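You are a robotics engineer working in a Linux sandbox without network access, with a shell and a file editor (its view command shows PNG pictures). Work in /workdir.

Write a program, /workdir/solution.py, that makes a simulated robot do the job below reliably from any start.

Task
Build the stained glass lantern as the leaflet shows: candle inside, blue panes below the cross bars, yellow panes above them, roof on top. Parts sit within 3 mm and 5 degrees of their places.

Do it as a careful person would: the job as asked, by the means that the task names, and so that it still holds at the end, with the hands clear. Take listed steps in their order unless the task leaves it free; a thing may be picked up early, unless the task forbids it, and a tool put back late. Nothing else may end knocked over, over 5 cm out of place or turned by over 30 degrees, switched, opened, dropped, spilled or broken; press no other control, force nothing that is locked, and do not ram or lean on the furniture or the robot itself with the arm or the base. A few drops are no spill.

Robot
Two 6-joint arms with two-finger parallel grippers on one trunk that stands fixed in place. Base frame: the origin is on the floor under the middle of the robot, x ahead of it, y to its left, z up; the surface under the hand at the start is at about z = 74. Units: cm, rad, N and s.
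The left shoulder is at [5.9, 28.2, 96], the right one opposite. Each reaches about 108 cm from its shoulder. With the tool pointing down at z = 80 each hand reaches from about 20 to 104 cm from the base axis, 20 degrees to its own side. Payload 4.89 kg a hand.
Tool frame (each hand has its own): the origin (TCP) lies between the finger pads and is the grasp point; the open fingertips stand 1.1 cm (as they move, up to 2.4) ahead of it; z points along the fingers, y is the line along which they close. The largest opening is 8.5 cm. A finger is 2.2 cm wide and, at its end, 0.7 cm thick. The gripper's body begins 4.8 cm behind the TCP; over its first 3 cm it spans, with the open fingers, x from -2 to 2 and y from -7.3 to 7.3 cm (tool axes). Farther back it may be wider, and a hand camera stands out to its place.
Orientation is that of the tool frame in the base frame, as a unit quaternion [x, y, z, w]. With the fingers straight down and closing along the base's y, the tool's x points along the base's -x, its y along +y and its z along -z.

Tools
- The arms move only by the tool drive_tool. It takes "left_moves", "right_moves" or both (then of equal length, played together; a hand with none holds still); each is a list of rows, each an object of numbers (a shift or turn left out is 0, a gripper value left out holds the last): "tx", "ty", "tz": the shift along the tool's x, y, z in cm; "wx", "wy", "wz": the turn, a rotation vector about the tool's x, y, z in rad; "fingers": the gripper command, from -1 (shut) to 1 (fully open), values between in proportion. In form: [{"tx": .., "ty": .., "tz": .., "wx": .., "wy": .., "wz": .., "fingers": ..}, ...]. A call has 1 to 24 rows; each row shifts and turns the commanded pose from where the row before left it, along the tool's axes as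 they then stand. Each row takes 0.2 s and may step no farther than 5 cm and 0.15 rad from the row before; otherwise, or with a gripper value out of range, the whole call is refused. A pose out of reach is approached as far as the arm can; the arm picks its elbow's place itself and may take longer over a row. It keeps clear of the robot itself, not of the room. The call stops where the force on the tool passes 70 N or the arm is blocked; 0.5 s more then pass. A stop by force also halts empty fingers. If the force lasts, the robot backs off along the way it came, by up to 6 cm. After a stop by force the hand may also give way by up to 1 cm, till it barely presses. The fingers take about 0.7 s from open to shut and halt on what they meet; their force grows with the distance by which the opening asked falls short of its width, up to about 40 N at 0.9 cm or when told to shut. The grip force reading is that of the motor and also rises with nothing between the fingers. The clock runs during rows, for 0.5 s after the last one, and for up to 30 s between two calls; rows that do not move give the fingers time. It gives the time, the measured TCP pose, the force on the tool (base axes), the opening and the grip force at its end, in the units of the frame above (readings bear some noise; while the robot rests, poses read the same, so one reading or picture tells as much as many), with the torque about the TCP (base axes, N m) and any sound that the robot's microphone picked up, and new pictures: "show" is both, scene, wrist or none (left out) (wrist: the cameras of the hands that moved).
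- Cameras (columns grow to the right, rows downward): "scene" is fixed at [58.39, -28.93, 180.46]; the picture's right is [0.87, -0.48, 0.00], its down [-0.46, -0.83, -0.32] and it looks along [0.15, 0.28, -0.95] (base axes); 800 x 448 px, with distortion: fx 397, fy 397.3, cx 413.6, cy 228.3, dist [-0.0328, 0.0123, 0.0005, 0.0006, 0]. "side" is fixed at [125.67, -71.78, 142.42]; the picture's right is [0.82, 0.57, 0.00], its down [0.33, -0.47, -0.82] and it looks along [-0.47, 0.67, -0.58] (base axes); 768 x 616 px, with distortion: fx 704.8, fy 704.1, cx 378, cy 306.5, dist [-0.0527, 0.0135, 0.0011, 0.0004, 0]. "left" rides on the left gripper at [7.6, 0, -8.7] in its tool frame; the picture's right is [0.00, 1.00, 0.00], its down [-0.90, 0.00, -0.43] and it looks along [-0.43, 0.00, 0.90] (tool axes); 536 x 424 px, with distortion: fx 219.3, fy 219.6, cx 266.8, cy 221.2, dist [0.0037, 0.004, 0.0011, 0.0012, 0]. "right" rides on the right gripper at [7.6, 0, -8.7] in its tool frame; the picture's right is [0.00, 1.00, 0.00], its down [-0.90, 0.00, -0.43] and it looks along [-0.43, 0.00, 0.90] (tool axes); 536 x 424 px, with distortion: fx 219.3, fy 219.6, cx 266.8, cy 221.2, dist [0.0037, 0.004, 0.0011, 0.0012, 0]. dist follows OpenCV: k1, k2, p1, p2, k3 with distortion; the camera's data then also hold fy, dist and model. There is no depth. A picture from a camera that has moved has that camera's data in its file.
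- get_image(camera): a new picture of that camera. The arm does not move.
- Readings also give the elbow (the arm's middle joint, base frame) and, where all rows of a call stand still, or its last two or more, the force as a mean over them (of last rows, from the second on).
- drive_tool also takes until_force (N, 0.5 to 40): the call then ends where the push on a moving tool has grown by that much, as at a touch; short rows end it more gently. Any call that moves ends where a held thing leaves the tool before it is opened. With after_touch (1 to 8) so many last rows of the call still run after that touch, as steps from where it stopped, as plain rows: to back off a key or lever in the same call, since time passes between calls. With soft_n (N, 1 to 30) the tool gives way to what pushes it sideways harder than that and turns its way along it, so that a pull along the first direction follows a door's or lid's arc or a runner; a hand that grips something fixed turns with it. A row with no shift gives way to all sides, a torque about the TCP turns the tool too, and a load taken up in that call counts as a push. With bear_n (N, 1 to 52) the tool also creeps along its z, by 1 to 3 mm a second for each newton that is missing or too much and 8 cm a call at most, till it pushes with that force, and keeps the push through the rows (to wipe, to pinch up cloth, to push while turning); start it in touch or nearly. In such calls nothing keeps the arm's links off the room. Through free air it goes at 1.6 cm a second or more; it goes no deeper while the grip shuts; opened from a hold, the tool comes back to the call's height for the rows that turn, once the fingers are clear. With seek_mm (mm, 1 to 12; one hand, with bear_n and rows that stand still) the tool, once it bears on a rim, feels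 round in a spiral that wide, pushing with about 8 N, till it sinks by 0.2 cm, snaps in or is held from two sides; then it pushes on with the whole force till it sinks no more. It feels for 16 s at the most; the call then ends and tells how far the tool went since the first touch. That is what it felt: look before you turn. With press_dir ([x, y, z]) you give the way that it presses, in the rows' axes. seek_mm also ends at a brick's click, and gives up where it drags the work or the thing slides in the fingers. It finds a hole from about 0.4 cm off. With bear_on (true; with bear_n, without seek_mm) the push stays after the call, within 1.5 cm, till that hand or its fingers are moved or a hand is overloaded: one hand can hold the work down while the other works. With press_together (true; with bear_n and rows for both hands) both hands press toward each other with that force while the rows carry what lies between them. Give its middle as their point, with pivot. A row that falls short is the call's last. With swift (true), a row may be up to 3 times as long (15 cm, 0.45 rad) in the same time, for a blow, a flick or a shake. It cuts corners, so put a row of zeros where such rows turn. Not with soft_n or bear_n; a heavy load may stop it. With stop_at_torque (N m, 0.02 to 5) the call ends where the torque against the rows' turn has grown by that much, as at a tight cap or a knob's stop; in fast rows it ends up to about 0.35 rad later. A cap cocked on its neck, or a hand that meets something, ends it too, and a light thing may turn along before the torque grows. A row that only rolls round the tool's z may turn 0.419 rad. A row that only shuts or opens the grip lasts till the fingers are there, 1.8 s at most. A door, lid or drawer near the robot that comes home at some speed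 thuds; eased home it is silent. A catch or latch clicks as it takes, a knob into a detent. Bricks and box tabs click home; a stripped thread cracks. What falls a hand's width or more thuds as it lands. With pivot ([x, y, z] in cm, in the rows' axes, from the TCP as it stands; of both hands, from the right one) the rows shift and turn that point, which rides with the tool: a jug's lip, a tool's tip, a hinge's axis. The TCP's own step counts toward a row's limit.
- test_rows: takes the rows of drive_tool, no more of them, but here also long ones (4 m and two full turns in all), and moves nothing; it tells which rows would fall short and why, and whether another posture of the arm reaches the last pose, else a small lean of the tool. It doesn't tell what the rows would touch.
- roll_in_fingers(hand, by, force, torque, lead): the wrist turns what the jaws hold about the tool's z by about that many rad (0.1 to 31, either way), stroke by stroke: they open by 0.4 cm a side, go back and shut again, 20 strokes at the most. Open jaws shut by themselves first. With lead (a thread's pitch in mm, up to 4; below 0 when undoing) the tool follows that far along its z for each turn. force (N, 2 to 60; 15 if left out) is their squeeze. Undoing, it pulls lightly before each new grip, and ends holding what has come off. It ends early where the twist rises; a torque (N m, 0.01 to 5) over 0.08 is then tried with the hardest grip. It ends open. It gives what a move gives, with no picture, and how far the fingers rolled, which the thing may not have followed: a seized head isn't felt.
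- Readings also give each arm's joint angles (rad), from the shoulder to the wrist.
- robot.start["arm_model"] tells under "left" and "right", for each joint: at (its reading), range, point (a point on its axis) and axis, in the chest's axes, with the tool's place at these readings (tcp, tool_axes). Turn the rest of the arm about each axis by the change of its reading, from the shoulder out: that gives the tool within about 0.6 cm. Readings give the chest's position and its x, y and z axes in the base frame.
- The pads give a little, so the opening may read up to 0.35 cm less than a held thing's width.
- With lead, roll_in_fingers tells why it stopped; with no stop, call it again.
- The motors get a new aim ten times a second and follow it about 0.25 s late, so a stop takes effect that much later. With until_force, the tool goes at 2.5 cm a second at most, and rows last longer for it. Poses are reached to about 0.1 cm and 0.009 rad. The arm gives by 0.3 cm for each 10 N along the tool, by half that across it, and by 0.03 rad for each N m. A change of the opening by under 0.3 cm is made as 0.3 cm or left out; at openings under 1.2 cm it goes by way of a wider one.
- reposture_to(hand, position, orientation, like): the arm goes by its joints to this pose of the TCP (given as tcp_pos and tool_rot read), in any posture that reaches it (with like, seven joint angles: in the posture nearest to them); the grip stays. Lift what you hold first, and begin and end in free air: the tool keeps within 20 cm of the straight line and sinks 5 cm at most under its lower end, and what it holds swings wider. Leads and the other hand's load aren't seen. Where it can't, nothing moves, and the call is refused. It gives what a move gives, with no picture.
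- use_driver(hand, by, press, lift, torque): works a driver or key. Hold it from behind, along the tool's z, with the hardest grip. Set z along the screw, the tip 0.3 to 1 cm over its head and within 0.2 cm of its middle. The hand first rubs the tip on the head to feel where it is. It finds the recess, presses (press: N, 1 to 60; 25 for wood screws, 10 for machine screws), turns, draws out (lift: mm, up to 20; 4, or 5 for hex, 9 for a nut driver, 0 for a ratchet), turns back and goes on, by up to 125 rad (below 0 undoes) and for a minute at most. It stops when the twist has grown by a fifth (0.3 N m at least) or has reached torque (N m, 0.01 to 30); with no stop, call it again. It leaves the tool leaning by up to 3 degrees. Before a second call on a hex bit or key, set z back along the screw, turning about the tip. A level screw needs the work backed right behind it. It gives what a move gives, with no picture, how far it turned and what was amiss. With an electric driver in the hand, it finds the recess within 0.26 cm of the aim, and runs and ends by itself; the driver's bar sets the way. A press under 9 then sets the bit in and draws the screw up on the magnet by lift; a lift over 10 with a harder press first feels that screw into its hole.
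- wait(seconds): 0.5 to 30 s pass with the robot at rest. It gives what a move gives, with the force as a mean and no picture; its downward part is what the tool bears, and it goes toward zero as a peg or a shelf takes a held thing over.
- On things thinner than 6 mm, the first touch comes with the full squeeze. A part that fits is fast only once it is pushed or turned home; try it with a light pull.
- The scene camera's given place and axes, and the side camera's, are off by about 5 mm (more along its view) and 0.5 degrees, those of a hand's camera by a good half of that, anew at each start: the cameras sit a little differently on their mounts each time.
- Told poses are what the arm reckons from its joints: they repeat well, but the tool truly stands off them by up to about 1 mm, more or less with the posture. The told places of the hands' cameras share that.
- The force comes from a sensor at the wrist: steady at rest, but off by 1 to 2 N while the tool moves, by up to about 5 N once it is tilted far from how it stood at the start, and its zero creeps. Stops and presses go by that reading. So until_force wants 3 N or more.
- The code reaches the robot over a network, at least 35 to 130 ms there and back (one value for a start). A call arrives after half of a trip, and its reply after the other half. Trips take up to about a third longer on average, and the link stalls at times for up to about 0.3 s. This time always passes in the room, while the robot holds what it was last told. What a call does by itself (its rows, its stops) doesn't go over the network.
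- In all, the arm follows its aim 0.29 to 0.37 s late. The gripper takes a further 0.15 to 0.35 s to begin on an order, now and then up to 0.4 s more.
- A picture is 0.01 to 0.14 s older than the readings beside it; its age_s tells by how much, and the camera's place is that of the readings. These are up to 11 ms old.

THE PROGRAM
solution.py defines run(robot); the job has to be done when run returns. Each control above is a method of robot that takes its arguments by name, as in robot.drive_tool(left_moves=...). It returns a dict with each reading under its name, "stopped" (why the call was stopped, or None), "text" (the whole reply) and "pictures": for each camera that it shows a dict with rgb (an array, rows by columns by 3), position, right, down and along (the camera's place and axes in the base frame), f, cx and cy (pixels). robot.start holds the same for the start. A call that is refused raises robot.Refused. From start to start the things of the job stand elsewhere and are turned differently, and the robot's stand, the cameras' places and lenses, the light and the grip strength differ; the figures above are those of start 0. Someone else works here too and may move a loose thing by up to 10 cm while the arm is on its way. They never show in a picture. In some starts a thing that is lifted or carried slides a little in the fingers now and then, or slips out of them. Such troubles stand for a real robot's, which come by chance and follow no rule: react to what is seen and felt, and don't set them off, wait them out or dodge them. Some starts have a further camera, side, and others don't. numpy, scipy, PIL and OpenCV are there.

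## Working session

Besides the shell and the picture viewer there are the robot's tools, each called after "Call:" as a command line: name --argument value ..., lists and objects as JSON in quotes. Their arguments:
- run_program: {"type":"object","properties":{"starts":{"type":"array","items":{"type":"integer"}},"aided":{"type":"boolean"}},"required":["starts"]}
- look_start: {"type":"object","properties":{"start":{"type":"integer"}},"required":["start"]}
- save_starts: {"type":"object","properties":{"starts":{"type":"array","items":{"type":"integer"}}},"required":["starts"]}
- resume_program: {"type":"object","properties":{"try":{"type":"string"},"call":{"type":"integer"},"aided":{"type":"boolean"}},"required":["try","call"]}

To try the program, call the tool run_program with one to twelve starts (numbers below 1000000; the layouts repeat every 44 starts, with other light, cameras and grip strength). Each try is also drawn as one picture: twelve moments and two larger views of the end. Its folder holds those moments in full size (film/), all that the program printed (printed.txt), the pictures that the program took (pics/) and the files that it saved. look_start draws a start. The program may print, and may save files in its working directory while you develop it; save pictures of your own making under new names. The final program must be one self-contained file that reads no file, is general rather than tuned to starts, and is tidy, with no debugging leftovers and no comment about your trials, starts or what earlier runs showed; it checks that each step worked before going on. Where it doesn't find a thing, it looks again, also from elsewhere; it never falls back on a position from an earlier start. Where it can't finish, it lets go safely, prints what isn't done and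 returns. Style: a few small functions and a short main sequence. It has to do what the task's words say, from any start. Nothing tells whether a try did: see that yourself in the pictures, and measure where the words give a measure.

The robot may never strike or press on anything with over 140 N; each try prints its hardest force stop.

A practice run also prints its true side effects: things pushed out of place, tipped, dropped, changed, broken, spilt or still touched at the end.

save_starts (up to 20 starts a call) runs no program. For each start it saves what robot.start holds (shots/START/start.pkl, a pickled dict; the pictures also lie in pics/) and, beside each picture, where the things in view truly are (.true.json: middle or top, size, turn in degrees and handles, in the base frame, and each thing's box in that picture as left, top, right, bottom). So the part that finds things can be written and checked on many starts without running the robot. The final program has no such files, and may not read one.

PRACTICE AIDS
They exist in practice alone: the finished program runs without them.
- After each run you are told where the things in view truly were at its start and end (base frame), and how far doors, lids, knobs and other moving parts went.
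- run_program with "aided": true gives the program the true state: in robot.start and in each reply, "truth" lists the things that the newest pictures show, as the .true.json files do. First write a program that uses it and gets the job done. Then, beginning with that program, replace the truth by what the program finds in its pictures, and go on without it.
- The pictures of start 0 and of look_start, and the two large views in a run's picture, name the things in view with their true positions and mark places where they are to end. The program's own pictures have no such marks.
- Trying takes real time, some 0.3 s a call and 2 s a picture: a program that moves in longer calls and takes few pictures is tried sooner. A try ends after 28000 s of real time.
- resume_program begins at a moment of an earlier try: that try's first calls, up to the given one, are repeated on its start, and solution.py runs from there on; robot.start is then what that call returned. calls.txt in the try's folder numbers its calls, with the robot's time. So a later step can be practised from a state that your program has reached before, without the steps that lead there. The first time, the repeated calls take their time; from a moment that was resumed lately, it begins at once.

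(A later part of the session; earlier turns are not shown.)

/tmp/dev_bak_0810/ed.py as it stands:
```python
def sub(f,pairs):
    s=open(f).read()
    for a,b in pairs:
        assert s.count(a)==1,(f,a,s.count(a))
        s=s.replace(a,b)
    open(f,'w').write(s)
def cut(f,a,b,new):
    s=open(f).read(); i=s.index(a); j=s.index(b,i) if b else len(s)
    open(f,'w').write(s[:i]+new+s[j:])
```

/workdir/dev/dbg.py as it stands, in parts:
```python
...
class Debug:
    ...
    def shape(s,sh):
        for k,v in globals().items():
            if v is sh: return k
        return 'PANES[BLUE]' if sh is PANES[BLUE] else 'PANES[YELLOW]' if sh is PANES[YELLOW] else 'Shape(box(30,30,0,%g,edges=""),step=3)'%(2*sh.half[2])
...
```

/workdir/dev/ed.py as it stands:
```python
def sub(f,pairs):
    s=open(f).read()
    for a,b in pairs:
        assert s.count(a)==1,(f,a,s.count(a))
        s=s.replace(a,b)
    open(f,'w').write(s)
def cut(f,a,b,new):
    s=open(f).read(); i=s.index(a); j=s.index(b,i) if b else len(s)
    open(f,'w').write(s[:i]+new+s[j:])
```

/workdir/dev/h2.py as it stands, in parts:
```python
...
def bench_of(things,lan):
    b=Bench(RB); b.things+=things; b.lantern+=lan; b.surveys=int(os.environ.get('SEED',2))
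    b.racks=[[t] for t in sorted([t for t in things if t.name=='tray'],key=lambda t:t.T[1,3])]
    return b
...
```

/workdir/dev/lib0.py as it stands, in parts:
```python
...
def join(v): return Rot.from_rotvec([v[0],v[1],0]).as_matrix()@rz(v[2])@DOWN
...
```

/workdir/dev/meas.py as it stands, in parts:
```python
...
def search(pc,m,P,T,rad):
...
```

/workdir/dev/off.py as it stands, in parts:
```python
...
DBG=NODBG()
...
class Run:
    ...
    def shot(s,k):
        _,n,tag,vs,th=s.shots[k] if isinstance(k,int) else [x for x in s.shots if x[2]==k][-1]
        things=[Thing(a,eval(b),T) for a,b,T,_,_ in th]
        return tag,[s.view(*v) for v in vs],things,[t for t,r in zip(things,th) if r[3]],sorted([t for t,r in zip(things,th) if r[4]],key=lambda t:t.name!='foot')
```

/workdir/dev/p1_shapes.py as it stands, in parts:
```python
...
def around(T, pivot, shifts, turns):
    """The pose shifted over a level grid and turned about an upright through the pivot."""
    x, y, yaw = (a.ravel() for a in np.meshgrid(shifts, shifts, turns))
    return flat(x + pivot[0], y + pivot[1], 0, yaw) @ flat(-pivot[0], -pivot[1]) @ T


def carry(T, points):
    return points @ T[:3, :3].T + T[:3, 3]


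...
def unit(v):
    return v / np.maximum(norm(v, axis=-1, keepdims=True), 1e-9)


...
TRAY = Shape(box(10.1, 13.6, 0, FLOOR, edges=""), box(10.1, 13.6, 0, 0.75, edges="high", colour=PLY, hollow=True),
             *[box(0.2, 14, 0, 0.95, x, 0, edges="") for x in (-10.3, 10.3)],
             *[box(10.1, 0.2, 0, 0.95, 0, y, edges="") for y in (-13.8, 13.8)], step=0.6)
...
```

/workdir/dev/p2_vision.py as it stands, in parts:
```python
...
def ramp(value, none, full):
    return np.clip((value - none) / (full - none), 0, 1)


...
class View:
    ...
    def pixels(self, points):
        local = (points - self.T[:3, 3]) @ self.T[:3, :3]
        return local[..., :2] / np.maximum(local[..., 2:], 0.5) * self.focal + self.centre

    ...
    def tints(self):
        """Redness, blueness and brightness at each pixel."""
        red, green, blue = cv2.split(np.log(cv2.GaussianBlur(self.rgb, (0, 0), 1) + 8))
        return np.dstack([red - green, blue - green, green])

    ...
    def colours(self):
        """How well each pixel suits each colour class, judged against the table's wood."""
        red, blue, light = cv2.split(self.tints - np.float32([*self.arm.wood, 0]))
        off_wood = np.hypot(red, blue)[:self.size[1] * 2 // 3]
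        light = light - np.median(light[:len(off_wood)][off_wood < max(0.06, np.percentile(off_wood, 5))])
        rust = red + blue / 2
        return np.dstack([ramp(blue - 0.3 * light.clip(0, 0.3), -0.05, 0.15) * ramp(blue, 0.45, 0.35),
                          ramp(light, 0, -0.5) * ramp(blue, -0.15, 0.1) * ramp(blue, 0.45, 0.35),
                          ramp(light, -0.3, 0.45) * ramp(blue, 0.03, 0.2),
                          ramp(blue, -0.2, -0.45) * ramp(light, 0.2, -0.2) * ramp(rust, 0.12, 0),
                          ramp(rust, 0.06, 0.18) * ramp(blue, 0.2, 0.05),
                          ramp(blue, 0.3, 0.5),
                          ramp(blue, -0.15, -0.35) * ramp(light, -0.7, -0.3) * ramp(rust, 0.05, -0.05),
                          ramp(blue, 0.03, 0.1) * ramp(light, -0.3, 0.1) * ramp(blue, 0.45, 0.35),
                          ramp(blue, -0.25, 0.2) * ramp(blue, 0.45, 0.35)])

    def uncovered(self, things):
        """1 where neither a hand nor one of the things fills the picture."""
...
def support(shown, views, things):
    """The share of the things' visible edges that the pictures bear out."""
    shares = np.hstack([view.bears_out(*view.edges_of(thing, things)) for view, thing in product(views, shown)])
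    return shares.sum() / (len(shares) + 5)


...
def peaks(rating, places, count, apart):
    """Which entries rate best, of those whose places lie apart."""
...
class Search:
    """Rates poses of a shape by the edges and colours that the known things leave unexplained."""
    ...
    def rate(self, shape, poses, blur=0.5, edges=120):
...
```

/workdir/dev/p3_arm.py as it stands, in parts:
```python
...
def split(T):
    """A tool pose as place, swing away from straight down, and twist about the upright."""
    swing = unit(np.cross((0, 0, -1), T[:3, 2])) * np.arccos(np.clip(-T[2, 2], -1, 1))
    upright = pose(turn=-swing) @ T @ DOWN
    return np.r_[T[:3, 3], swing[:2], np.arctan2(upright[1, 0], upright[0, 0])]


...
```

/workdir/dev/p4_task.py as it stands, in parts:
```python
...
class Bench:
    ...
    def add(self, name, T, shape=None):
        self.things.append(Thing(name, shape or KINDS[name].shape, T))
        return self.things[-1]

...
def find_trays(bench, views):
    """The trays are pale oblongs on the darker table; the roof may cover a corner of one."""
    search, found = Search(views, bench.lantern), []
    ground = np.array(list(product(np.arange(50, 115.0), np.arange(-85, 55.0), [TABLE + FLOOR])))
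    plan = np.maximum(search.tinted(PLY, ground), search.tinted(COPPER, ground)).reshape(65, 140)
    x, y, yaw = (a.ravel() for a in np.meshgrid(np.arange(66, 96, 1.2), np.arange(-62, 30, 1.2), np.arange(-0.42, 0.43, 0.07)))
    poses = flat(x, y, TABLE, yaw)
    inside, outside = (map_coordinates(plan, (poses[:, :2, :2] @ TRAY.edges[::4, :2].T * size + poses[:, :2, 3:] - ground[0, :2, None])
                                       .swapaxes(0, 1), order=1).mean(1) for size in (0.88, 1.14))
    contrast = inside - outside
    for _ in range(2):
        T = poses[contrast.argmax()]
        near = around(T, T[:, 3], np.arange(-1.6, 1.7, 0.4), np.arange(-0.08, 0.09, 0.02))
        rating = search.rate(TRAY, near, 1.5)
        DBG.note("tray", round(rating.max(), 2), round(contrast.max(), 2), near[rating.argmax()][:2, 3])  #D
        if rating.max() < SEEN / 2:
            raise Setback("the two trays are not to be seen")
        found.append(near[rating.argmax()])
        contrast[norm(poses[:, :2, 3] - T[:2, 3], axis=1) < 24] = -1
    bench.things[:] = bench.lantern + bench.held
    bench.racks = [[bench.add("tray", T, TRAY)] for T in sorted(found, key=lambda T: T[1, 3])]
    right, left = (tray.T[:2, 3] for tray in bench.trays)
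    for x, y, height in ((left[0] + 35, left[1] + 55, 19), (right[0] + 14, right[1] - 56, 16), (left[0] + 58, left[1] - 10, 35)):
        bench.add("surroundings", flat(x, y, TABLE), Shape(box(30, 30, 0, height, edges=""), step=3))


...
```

View /tmp/a.png

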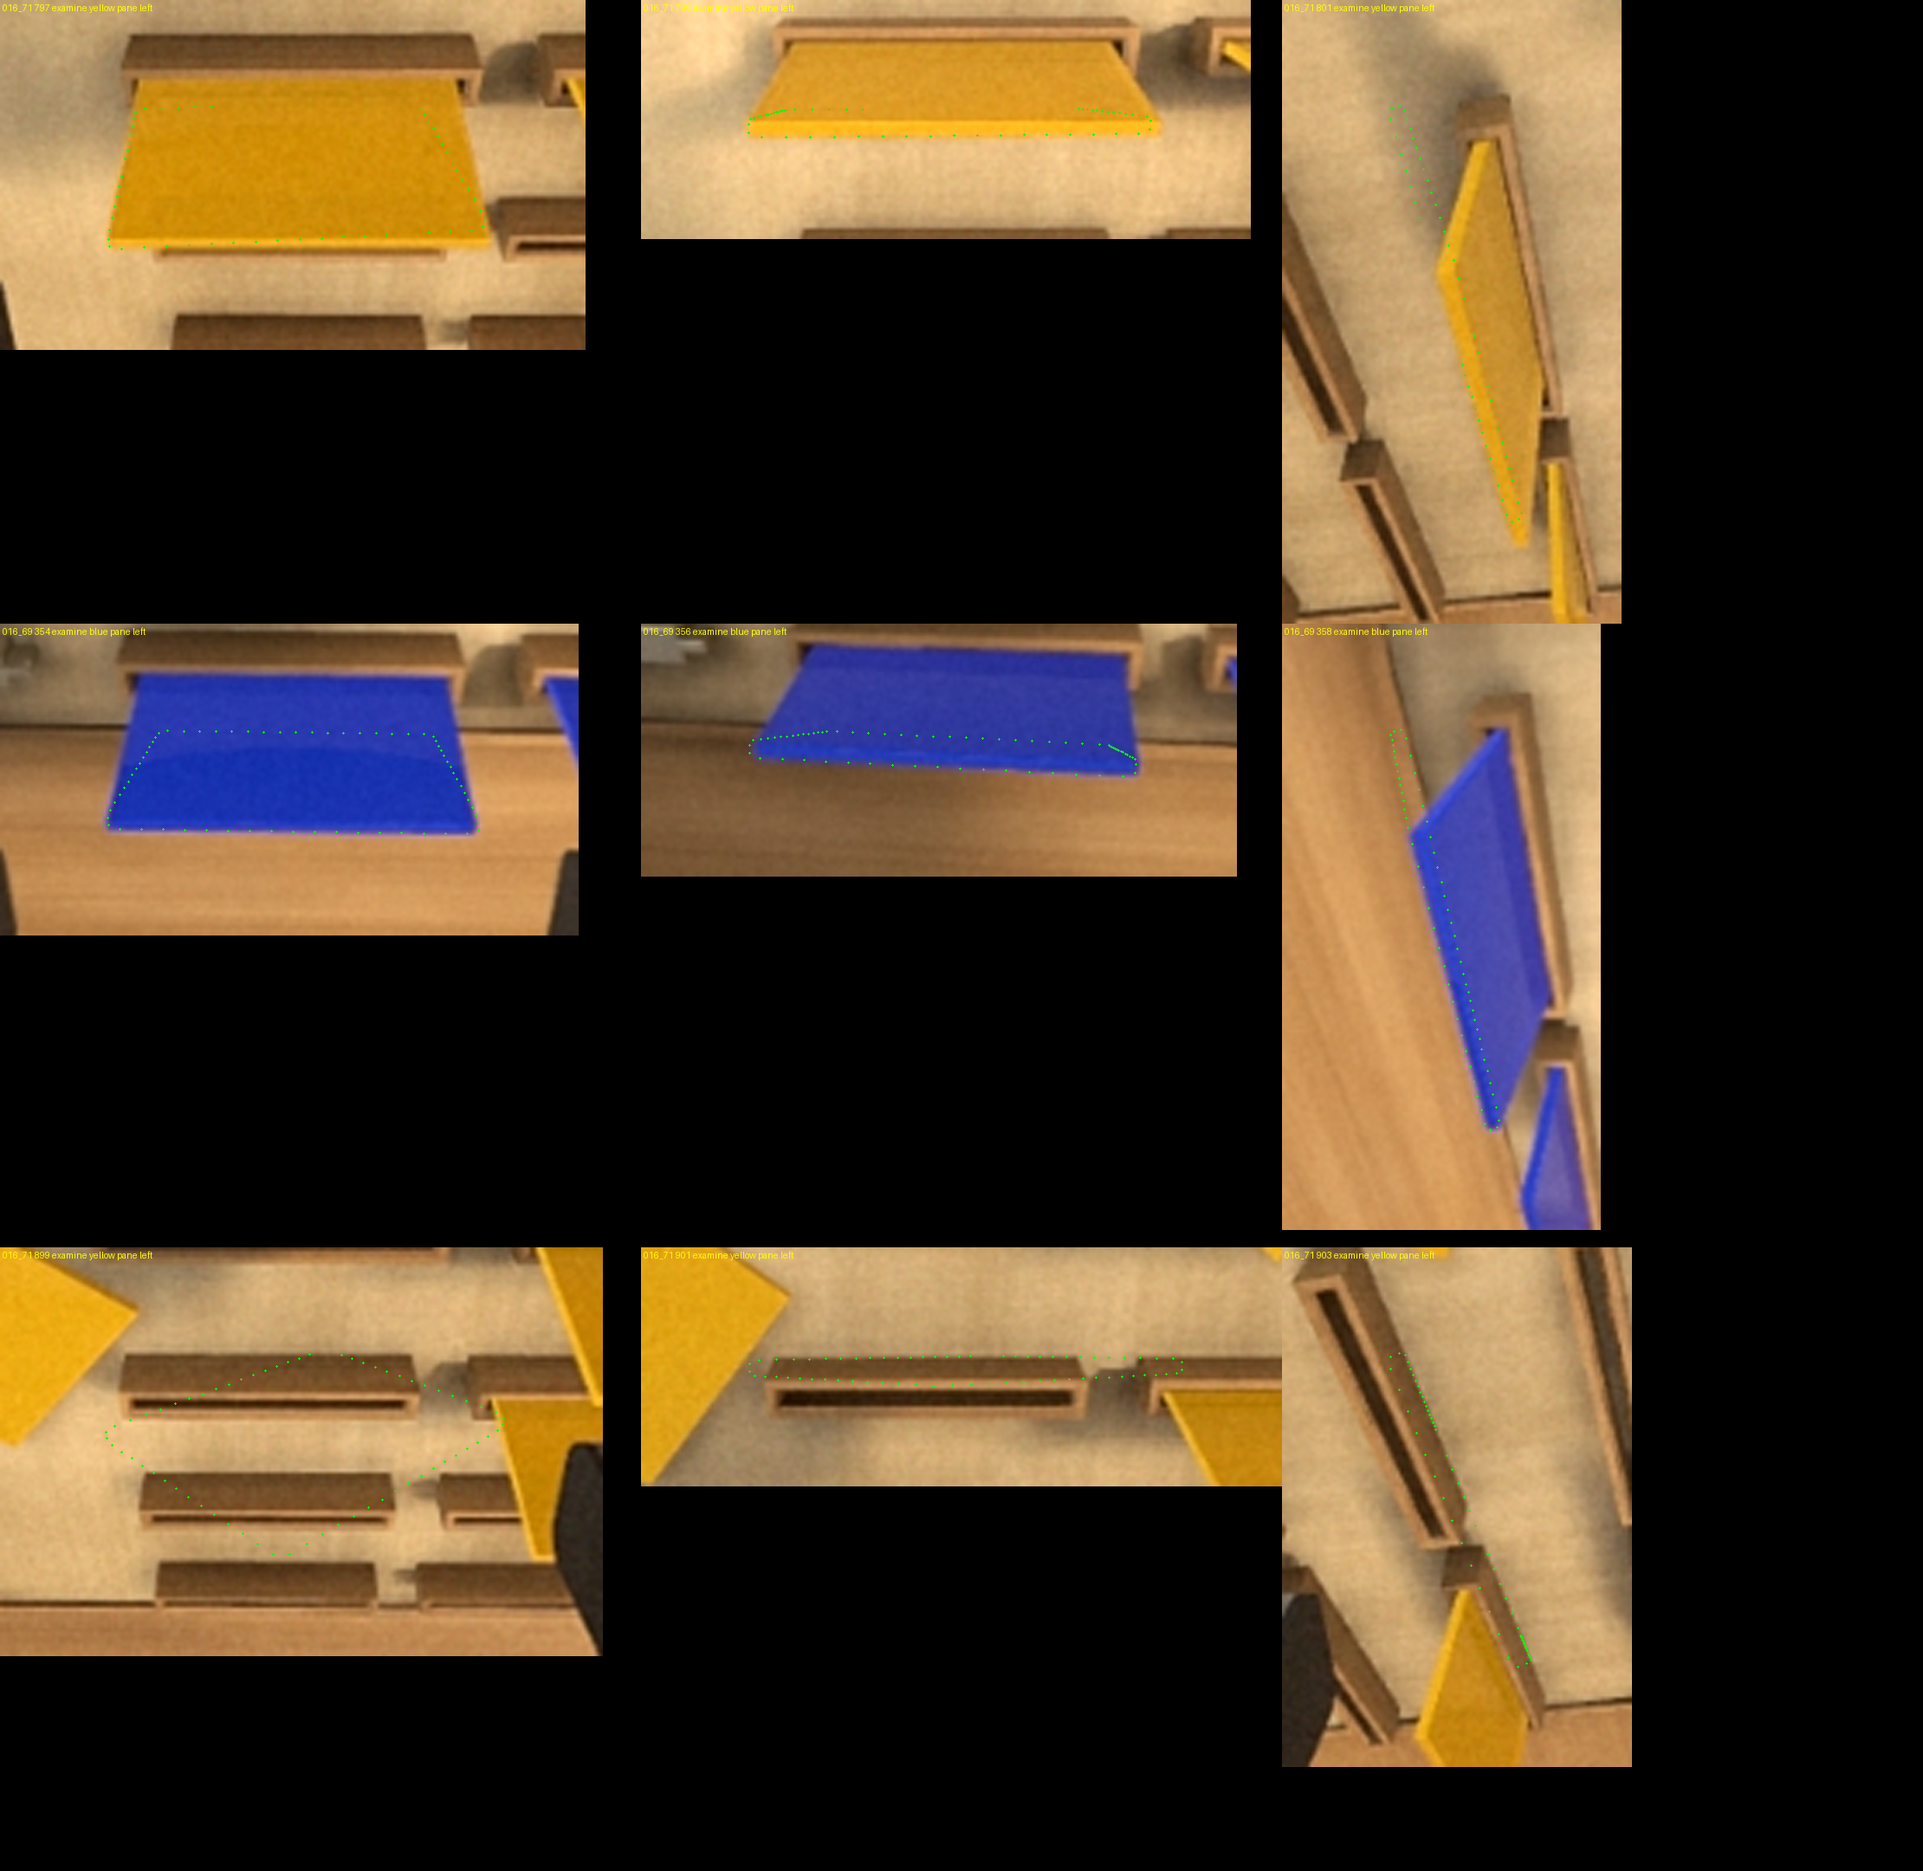

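```bash
cd /workdir/dev; ls ../runs | tr '\n' ' '; cat > t2.py <<'E'
from h2 import *
def colour(S,part):
    sp=part.shape.spots; P=carry(part.T,sp[:,:3]); N=sp[:,3:6]@part.T[:3,:3].T; tot=cnt=0
    for v,m in zip(S.views,S.masks):
        u,w=v.pixels(P).T.round().astype(int).clip(0,v.size[:,None]-1); k=m[w,u]*(N@unit(v.T[:3,3]-part.middle)).clip(0)
        tot+=(k*v.colours[w,u,sp[:,6].astype(int)]).sum(); cnt+=k.sum()
    return tot/(cnt+.5)
for d in sorted(glob.glob('/workdir/runs/01[1-6]_start*')):
    run=os.path.basename(d)
    try: r=Run(run)
    except Exception as e: continue
    seen=[]
    for k,s in enumerate(r.shots):
        if s[2].startswith('examine'):
            tag,V,things,shown,lan=r.shot(k); p=shown[0]
            if any(n==p.name and norm(m-p.middle)<.5 for n,m in seen): continue
            seen.append((p.name,p.middle))
            hid=[t for t in things if t is not p and t.name!='tray']
            c=[x for x in V[-1].truth or [] if x['name'].split()[-1]==p.name.split()[-1]]; e=min([norm(x['centre']-p.middle) for x in c],default=-1)
            S=Search(V,[])
            print(run[1:3],run[-2:],s[1],p.name[:6],np.round(p.middle).astype(int),'e%.1f s%.2f r%.2f c%.2f'%(e,support([p],V,hid),S.rate(p.shape,p.T[None],.8)[0],colour(S,p)))
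E
python t2.py | sort -k4,4 -s | awk '{printf "%s |%s", $0, (NR%2?" ":"\n")}'
```

```text
003_start0 004_start0 004_start1 004_start2 004_start3 005_start0 006_start0 007_start0 007_start12 007_start13 007_start15 007_start17 007_start32 007_start37 007_start5 007_start7 007_start8 008_start0 008_start1 008_start10 008_start11 008_start2 008_start3 008_start4 008_start5 008_start6 008_start7 008_start8 008_start9 009_start0 009_start12 009_start13 009_start3 009_start5 009_start8 010_start0 010_start1 010_start12 010_start13 010_start15 010_start2 010_start3 010_start5 010_start7 010_start8 011_start0 012_start0 012_start15 012_start17 012_start26 012_start3 012_start4 012_start7 012_start9 013_start1 013_start11 013_start12 013_start14 013_start20 013_start23 013_start28 013_start4 013_start5 013_start7 013_start8 013_start9 014_start46 014_start50 014_start54 014_start57 014_start60 014_start62 014_start63 014_start65 015_start46 016_start66 016_start68 016_start69 016_start71 016_start73 016_start74 16 69 305 blue p [ 89 -28  80] e25.7 s0.70 r0.25 c0.51 | 16 69 358 blue p [86 -3 78] e1.3 s0.38 r0.36 c0.68 |
16 69 441 blue p [86  7 77] e0.1 s0.61 r0.59 c0.98 | 16 71 359 blue p [83 23 77] e0.1 s0.69 r0.65 c0.98 |
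16 71 367 blue p [73 16 78] e4.3 s0.69 r0.63 c0.91 | 16 71 482 blue p [85 22 77] e0.1 s0.75 r0.58 c0.98 |
16 73 335 blue p [101 -16  74] e22.3 s0.83 r0.76 c0.98 | 16 73 387 blue p [90  3 77] e0.1 s0.73 r0.59 c0.98 |
16 68 223 candle [104  12  76] e32.9 s0.19 r0.20 c0.95 | 16 68 272 candle [104   9  76] e31.6 s0.22 r0.20 c0.94 |
16 68 281 candle [103  -3  78] e23.9 s0.13 r0.12 c0.88 | 16 68 290 candle [104  16  76] e35.9 s0.18 r0.18 c0.98 |
16 71 125 candle [ 86 -36  78] e0.0 s0.52 r0.39 c0.77 | 16 74 129 candle [108 -11  76] e26.6 s0.25 r0.22 c0.90 |
16 74 139 candle [109   0  76] e33.6 s0.23 r0.23 c0.97 | 16 74 158 candle [ 73 -52  78] e31.9 s0.19 r0.12 c0.54 |
16 74 167 candle [109   2  77] e34.6 s0.27 r0.06 c0.98 | 16 74 216 candle [108 -12  76] e26.3 s0.25 r0.23 c0.86 |
16 74 225 candle [109   9  76] e39.5 s0.20 r0.19 c0.97 | 16 74 245 candle [109   2  76] e34.4 s0.21 r0.21 c0.97 |
16 74 304 candle [108   7  76] e37.8 s0.23 r0.20 c0.98 | 14 46 310 cross  [72 -2 75] e-1.0 s0.43 r0.21 c0.81 |
14 46 322 cross  [77 -1 75] e-1.0 s0.41 r0.22 c0.67 | 14 46 332 cross  [82 -3 75] e-1.0 s0.49 r0.29 c0.81 |
14 46 342 cross  [69  2 75] e-1.0 s0.43 r0.23 c0.87 | 14 46 393 cross  [82 -3 74] e-1.0 s0.34 r0.13 c0.77 |
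14 46 608 cross  [82 -3 76] e-1.0 s0.40 r0.30 c0.81 | 14 46 653 cross  [71 -2 74] e-1.0 s0.17 r0.00 c0.71 |
14 50 452 cross  [81 -9 74] e-1.0 s0.58 r0.26 c0.66 | 14 60 369 cross  [71 -8 75] e-1.0 s0.40 r0.32 c0.91 |
16 66 181 cross  [ 63 -25  75] e25.7 s0.42 r0.41 c0.91 | 16 66 189 cross  [ 69 -25  74] e23.6 s0.51 r0.00 c0.89 |
16 66 299 cross  [ 64 -24  74] e25.2 s0.48 r0.18 c0.87 | 16 66 307 cross  [ 69 -25  76] e23.7 s0.43 r0.10 c0.98 |
16 66 316 cross  [79 -2 75] e0.1 s0.51 r0.29 c0.80 | 16 66 406 cross  [ 69 -25  75] e23.6 s0.49 r0.21 c0.97 |
16 66 543 cross  [70 -2 75] e5.1 s0.48 r0.26 c0.84 | 16 66 605 cross  [76 -2 75] e0.1 s0.46 r0.27 c0.81 |
16 66 625 cross  [86 -2 75] e0.1 s0.47 r0.23 c0.73 | 16 66 711 cross  [ 69 -25  75] e23.7 s0.45 r0.35 c0.98 |
16 69 492 cross  [ 79 -11  75] e0.1 s0.41 r0.34 c0.81 | 16 69 503 cross  [ 71 -12  75] e8.5 s0.49 r0.30 c0.83 |
16 69 514 cross  [ 87 -12  75] e0.1 s0.39 r0.31 c0.82 | 16 69 871 cross  [ 84 -17  75] e0.0 s0.41 r0.25 c0.73 |
16 71 135 cross  [80  3 75] e0.1 s0.44 r0.31 c0.88 | 16 71 704 cross  [83  1 75] e0.2 s0.41 r0.27 c0.78 |
16 66 200 post [104  22  75] e58.8 s0.47 r0.30 c0.79 | 16 66 325 post [ 74 -41  77] e0.0 s0.65 r0.37 c0.86 |
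16 66 334 post [67  5 77] e24.6 s0.29 r0.17 c0.68 | 16 66 342 post [69 10 82] e26.5 s0.35 r0.15 c0.34 |
16 66 422 post [ 79 -39  76] e6.2 s0.30 r0.15 c0.72 | 16 66 554 post [69  9 76] e26.8 s0.35 r0.19 c0.73 |
16 66 635 post [ 67 -25  76] e1.9 s0.26 r0.21 c0.87 | 16 66 644 post [69  8 77] e25.8 s0.35 r0.17 c0.67 |
16 66 722 post [104  -1  77] e24.4 s0.40 r0.23 c0.82 | 16 71 236 post [ 72 -38  82] e0.1 s0.54 r0.30 c0.84 |
16 73 163 post [ 77 -48  82] e0.2 s0.62 r0.30 c0.83 | 16 69 1058 roof [ 81 -42  78] e-1.0 s0.57 r0.56 c0.90 |
16 66 84 sleeve [ 76 -23  76] e0.1 s0.68 r0.38 c0.62 | 16 68 100 sleeve [ 75 -18  75] e0.1 s0.57 r0.45 c0.76 |
16 69 98 sleeve [ 70 -39  76] e0.1 s0.48 r0.57 c0.83 | 16 69 458 yellow [76  7 77] e0.1 s0.59 r0.58 c0.97 |
16 69 466 yellow [76 -3 77] e0.1 s0.58 r0.58 c0.94 | 16 69 474 yellow [70  6 77] e0.2 s0.56 r0.58 c0.96 |
16 69 482 yellow [70 -3 77] e5.2 s0.60 r0.60 c0.98 | 16 71 801 yellow [76 12 77] e1.0 s0.37 r0.36 c0.70 |
16 71 852 yellow [75 12 77] e0.1 s0.65 r0.60 c0.97 | 16 71 903 yellow [73 13 78] e8.8 s0.42 r0.11 c0.10 |
16 71 948 yellow [70 22 77] e0.1 s0.64 r0.54 c0.98 | 16 71 956 yellow [75 14 79] e8.3 s0.39 r0.09 c0.06 |
```

```bash
cd /workdir/dev; cat > t3.py <<'E'
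from h2 import *
done=set()
for d in sorted(glob.glob('/workdir/runs/01[2-6]_start*'))[::-1]:
    run=os.path.basename(d); s=run.split('start')[1]
    if s in done: continue
    try: r=Run(run); k=[i for i,x in enumerate(r.shots) if x[2]=='survey'][0]
    except Exception as e: continue
    done.add(s); tag,V,things,shown,lan=r.shot(k); trays=[t for t in things if t.name=='tray']; out=[]
    g=np.array(list(product(np.arange(-16,16.),np.arange(-20,20.),[.6]))); ins=(abs(g[:,:2])<(9.5,13)).all(1); outs=(abs(g[:,:2])>(11.5,15)).any(1)
    for t in trays:
        A=[[],[]]
        for v in V[:9]:
            m=v.uncovered([x for x in things if x.name!='surroundings']); p=v.pixels(carry(t.T,g)); u,w=p.T.astype(int).clip(0,v.size[:,None]-1); ok=m[w,u]>0
            if (ok&ins).sum()>100:
                ref=np.r_[v.arm.wood,np.median(v.tints[w,u,2][ok&outs])]
                for a,sel in zip(A,(ins,outs)): a.append(v.tints[w,u][ok&sel]-ref)
        out.append(' '.join('%5.2f'%x for x in np.median(np.vstack(A[0]),0))+' /'+' '.join('%5.2f'%x for x in np.median(np.vstack(A[1]),0)[:2]))
    print('%2s'%s,np.round(V[2].arm.wood,2),*out,sep=' | ')
E
python t3.py
```

```text
74 | [ 0.27 -0.35] | -0.11  0.12  0.25 / 0.02 -0.02 | -0.10  0.10  0.25 / 0.02 -0.06
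73 | [ 0.27 -0.36] | -0.10  0.12  0.23 / 0.02 -0.02 | -0.10  0.10  0.26 / 0.03 -0.07
71 | [ 0.27 -0.39] | -0.13  0.15  0.24 / 0.00  0.00 | -0.09  0.10  0.25 / 0.02 -0.04
69 | [ 0.27 -0.39] | -0.11  0.14  0.24 / 0.01 -0.01 | -0.11  0.13  0.21 / 0.01 -0.03
68 | [ 0.25 -0.37] | -0.12  0.14  0.24 / 0.00  0.00 | -0.09  0.09  0.26 / 0.02 -0.05
66 | [ 0.23 -0.36] | -0.12  0.15  0.25 / 0.01  0.00 | -0.10  0.11  0.25 / 0.02 -0.05
65 | [ 0.25 -0.35] | -0.10  0.11  0.25 / 0.02 -0.03 | -0.09  0.09  0.24 / 0.03 -0.07
63 | [ 0.29 -0.41] | -0.11  0.14  0.27 / 0.00  0.00 | -0.10  0.11  0.24 / 0.02 -0.05
62 | [ 0.3  -0.42] | -0.12  0.15  0.28 / 0.00  0.01 | -0.11  0.14  0.20 / 0.01 -0.02
60 | [ 0.25 -0.37] | -0.11  0.14  0.17 / 0.00  0.01 | -0.11  0.12  0.21 / 0.01 -0.04
57 | [ 0.26 -0.39] | -0.12  0.13  0.28 / 0.00 -0.00 | -0.10  0.11  0.24 / 0.02 -0.04
54 | [ 0.22 -0.34] | -0.10  0.12  0.20 / 0.01 -0.02 | -0.09  0.10  0.24 / 0.03 -0.06
50 | [ 0.29 -0.39] | -0.12  0.15  0.31 / 0.00  0.01 | -0.10  0.12  0.23 / 0.02 -0.04
46 | [ 0.26 -0.38] | -0.11  0.13  0.23 / 0.01 -0.00 | -0.10  0.11  0.24 / 0.02 -0.05
 9 | [ 0.25 -0.37] | -0.12  0.14  0.29 / 0.01  0.01 | -0.10  0.11  0.26 / 0.02 -0.05
 8 | [ 0.28 -0.39] | -0.11  0.11  0.24 / 0.02 -0.03 | -0.10  0.10  0.26 / 0.02 -0.05
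 5 | [ 0.26 -0.38] | -0.13  0.16  0.21 / 0.00  0.01 | -0.10  0.09  0.26 / 0.02 -0.04
23 | [ 0.28 -0.34] | -0.11  0.11  0.20 / 0.02 -0.03 | -0.09  0.09  0.28 / 0.03 -0.07
12 | [ 0.28 -0.38] | -0.12  0.13  0.21 / 0.01 -0.02 | -0.10  0.11  0.27 / 0.02 -0.04
 1 | [ 0.27 -0.38] | -0.12  0.17  0.22 / 0.00  0.02 | -0.09  0.10  0.25 / 0.02 -0.05
 7 | [ 0.21 -0.33] | -0.11  0.13  0.26 / 0.02 -0.02 | -0.09  0.09  0.23 / 0.03 -0.06
 4 | [ 0.3  -0.43] | -0.11  0.13  0.22 / 0.01 -0.00 | -0.11  0.13  0.24 / 0.01 -0.03
 3 | [ 0.29 -0.4 ] | -0.12  0.15  0.26 / 0.00  0.01 | -0.11  0.12  0.25 / 0.01 -0.03
26 | [ 0.25 -0.35] | -0.12  0.14  0.23 / 0.01 -0.00 | -0.09  0.09  0.24 / 0.02 -0.05
17 | [ 0.28 -0.39] | -0.12  0.13  0.32 / 0.00  0.00 | -0.10  0.11  0.26 / 0.02 -0.04
15 | [ 0.25 -0.36] | -0.10  0.09  0.25 / 0.03 -0.06 | -0.07  0.07  0.26 / 0.05 -0.09
 0 | [ 0.27 -0.4 ] | -0.12  0.14  0.25 / 0.01 -0.00 | -0.10  0.12  0.25 / 0.01 -0.03
```

```bash
cd /workdir/dev; cp -r /workdir/dev /tmp/dev_bak_1330; cat > /tmp/e1.py <<'E'
from ed import *
sub('p2_vision.py',[("ramp(blue, 0.03, 0.1) * ramp(light, -0.3, 0.1) * ramp(blue, 0.45, 0.35),","ramp(red, -0.02, -0.07) * ramp(light, -0.2, 0.15) * ramp(blue, 0.45, 0.35),")])
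sub('p4_task.py',[("""        T = poses[contrast.argmax()]
        near = around(T, T[:, 3], np.arange(-1.6, 1.7, 0.4), np.arange(-0.08, 0.09, 0.02))
        rating = search.rate(TRAY, near, 1.5)
""","""        near = np.vstack([around(T, T[:, 3], np.arange(-1.6, 1.7, 0.4), np.arange(-0.08, 0.09, 0.02))
                          for T in poses[peaks(contrast, poses[:, :2, 3], 6, 2.5)]])
        rating = search.rate(TRAY, near, 1.5)
"""),("contrast[norm(poses[:, :2, 3] - T[:2, 3], axis=1) < 24] = -1","contrast[norm(poses[:, :2, 3] - found[-1][:2, 3], axis=1) < 24] = -1")])
E
PYTHONPATH=. python /tmp/e1.py; cat > t4.py <<'E'
from h2 import *
import off
done=set()
for d in sorted(glob.glob('/workdir/runs/01[2-6]_start*'))[::-1]:
    run=os.path.basename(d); s=run.split('start')[1]
    if s in done: continue
    try: r=Run(run); ks=[i for i,x in enumerate(r.shots) if x[2]=='survey'][:3]; ks[0]
    except Exception as e: continue
    done.add(s); out=[]
    for k in ks:
        tag,V,things,shown,lan=r.shot(k); trays=sorted([t for t in things if t.name=='tray'],key=lambda t:t.T[1,3]); V=V[:9]
        if k==ks[0]:
            lan=[]
            for v in V: v.T=v.told
        b=bench_of([],lan); L=[]; off.DBG.note=lambda *a:L.append(a)
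        try: find_trays(b,V); e=max(norm(a.middle-c.middle) for a,c in zip(trays,b.trays))
        except Setback: e=99
        out.append('e%.1f '%e+' '.join('%.2f,%.2f'%l[1:3] for l in L))
    print('%2s'%s,*out,sep=' | ')
E
python t4.py
```

```text
74 | e0.2 0.19,0.61 0.18,0.61 | e0.2 0.25,0.70 0.24,0.59 | e0.2 0.25,0.64 0.25,0.64
73 | e0.2 0.26,0.62 0.18,0.62 | e0.2 0.26,0.71 0.25,0.61 | e0.2 0.30,0.78 0.27,0.57
71 | e0.4 0.22,0.64 0.17,0.60 | e0.2 0.25,0.63 0.23,0.63 | e0.2 0.25,0.63 0.23,0.62
69 | e0.4 0.26,0.60 0.21,0.59 | e0.4 0.24,0.57 0.17,0.57 | e0.4 0.31,0.71 0.26,0.58
68 | e0.2 0.25,0.61 0.18,0.61 | e0.3 0.26,0.71 0.25,0.71 | e0.2 0.26,0.68 0.23,0.59
66 | e0.3 0.25,0.59 0.19,0.59 | e0.4 0.24,0.66 0.23,0.59 | e0.4 0.24,0.66 0.23,0.66
65 | e0.3 0.23,0.58 0.17,0.57
63 | e0.4 0.28,0.63 0.18,0.56
62 | e0.4 0.25,0.59 0.17,0.59
60 | e0.3 0.27,0.61 0.19,0.61 | e0.2 0.32,0.72 0.28,0.72
57 | e0.5 0.25,0.65 0.23,0.58
54 | e0.5 0.20,0.61 0.20,0.60
50 | e0.6 0.22,0.62 0.20,0.61 | e0.3 0.33,0.76 0.32,0.76
46 | e0.4 0.22,0.60 0.21,0.60 | e0.4 0.27,0.65 0.16,0.63 | e0.4 0.28,0.69 0.23,0.57
 9 | e0.4 0.25,0.63 0.21,0.61 | e0.2 0.29,0.78 0.28,0.78
 8 | e0.1 0.23,0.58 0.17,0.58
 5 | e0.3 0.23,0.64 0.17,0.57
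23 | e0.2 0.23,0.64 0.19,0.62
12 | e0.3 0.22,0.60 0.14,0.60 | e0.4 0.22,0.65 0.16,0.65
 1 | e0.4 0.28,0.66 0.19,0.62
 7 | e0.7 0.22,0.58 0.18,0.58
 4 | e0.4 0.26,0.63 0.19,0.63
 3 | e0.4 0.23,0.62 0.18,0.62
26 | e0.7 0.23,0.65 0.18,0.64 | e0.4 0.26,0.71 0.24,0.64 | e0.3 0.25,0.65 0.22,0.61
17 | e0.3 0.25,0.63 0.21,0.60 | e0.2 0.24,0.69 0.23,0.69 | e0.4 0.26,0.71 0.25,0.71
15 | e0.5 0.19,0.62 0.17,0.49 | e0.2 0.30,0.75 0.30,0.54
 0 | e0.5 0.25,0.65 0.18,0.62
```

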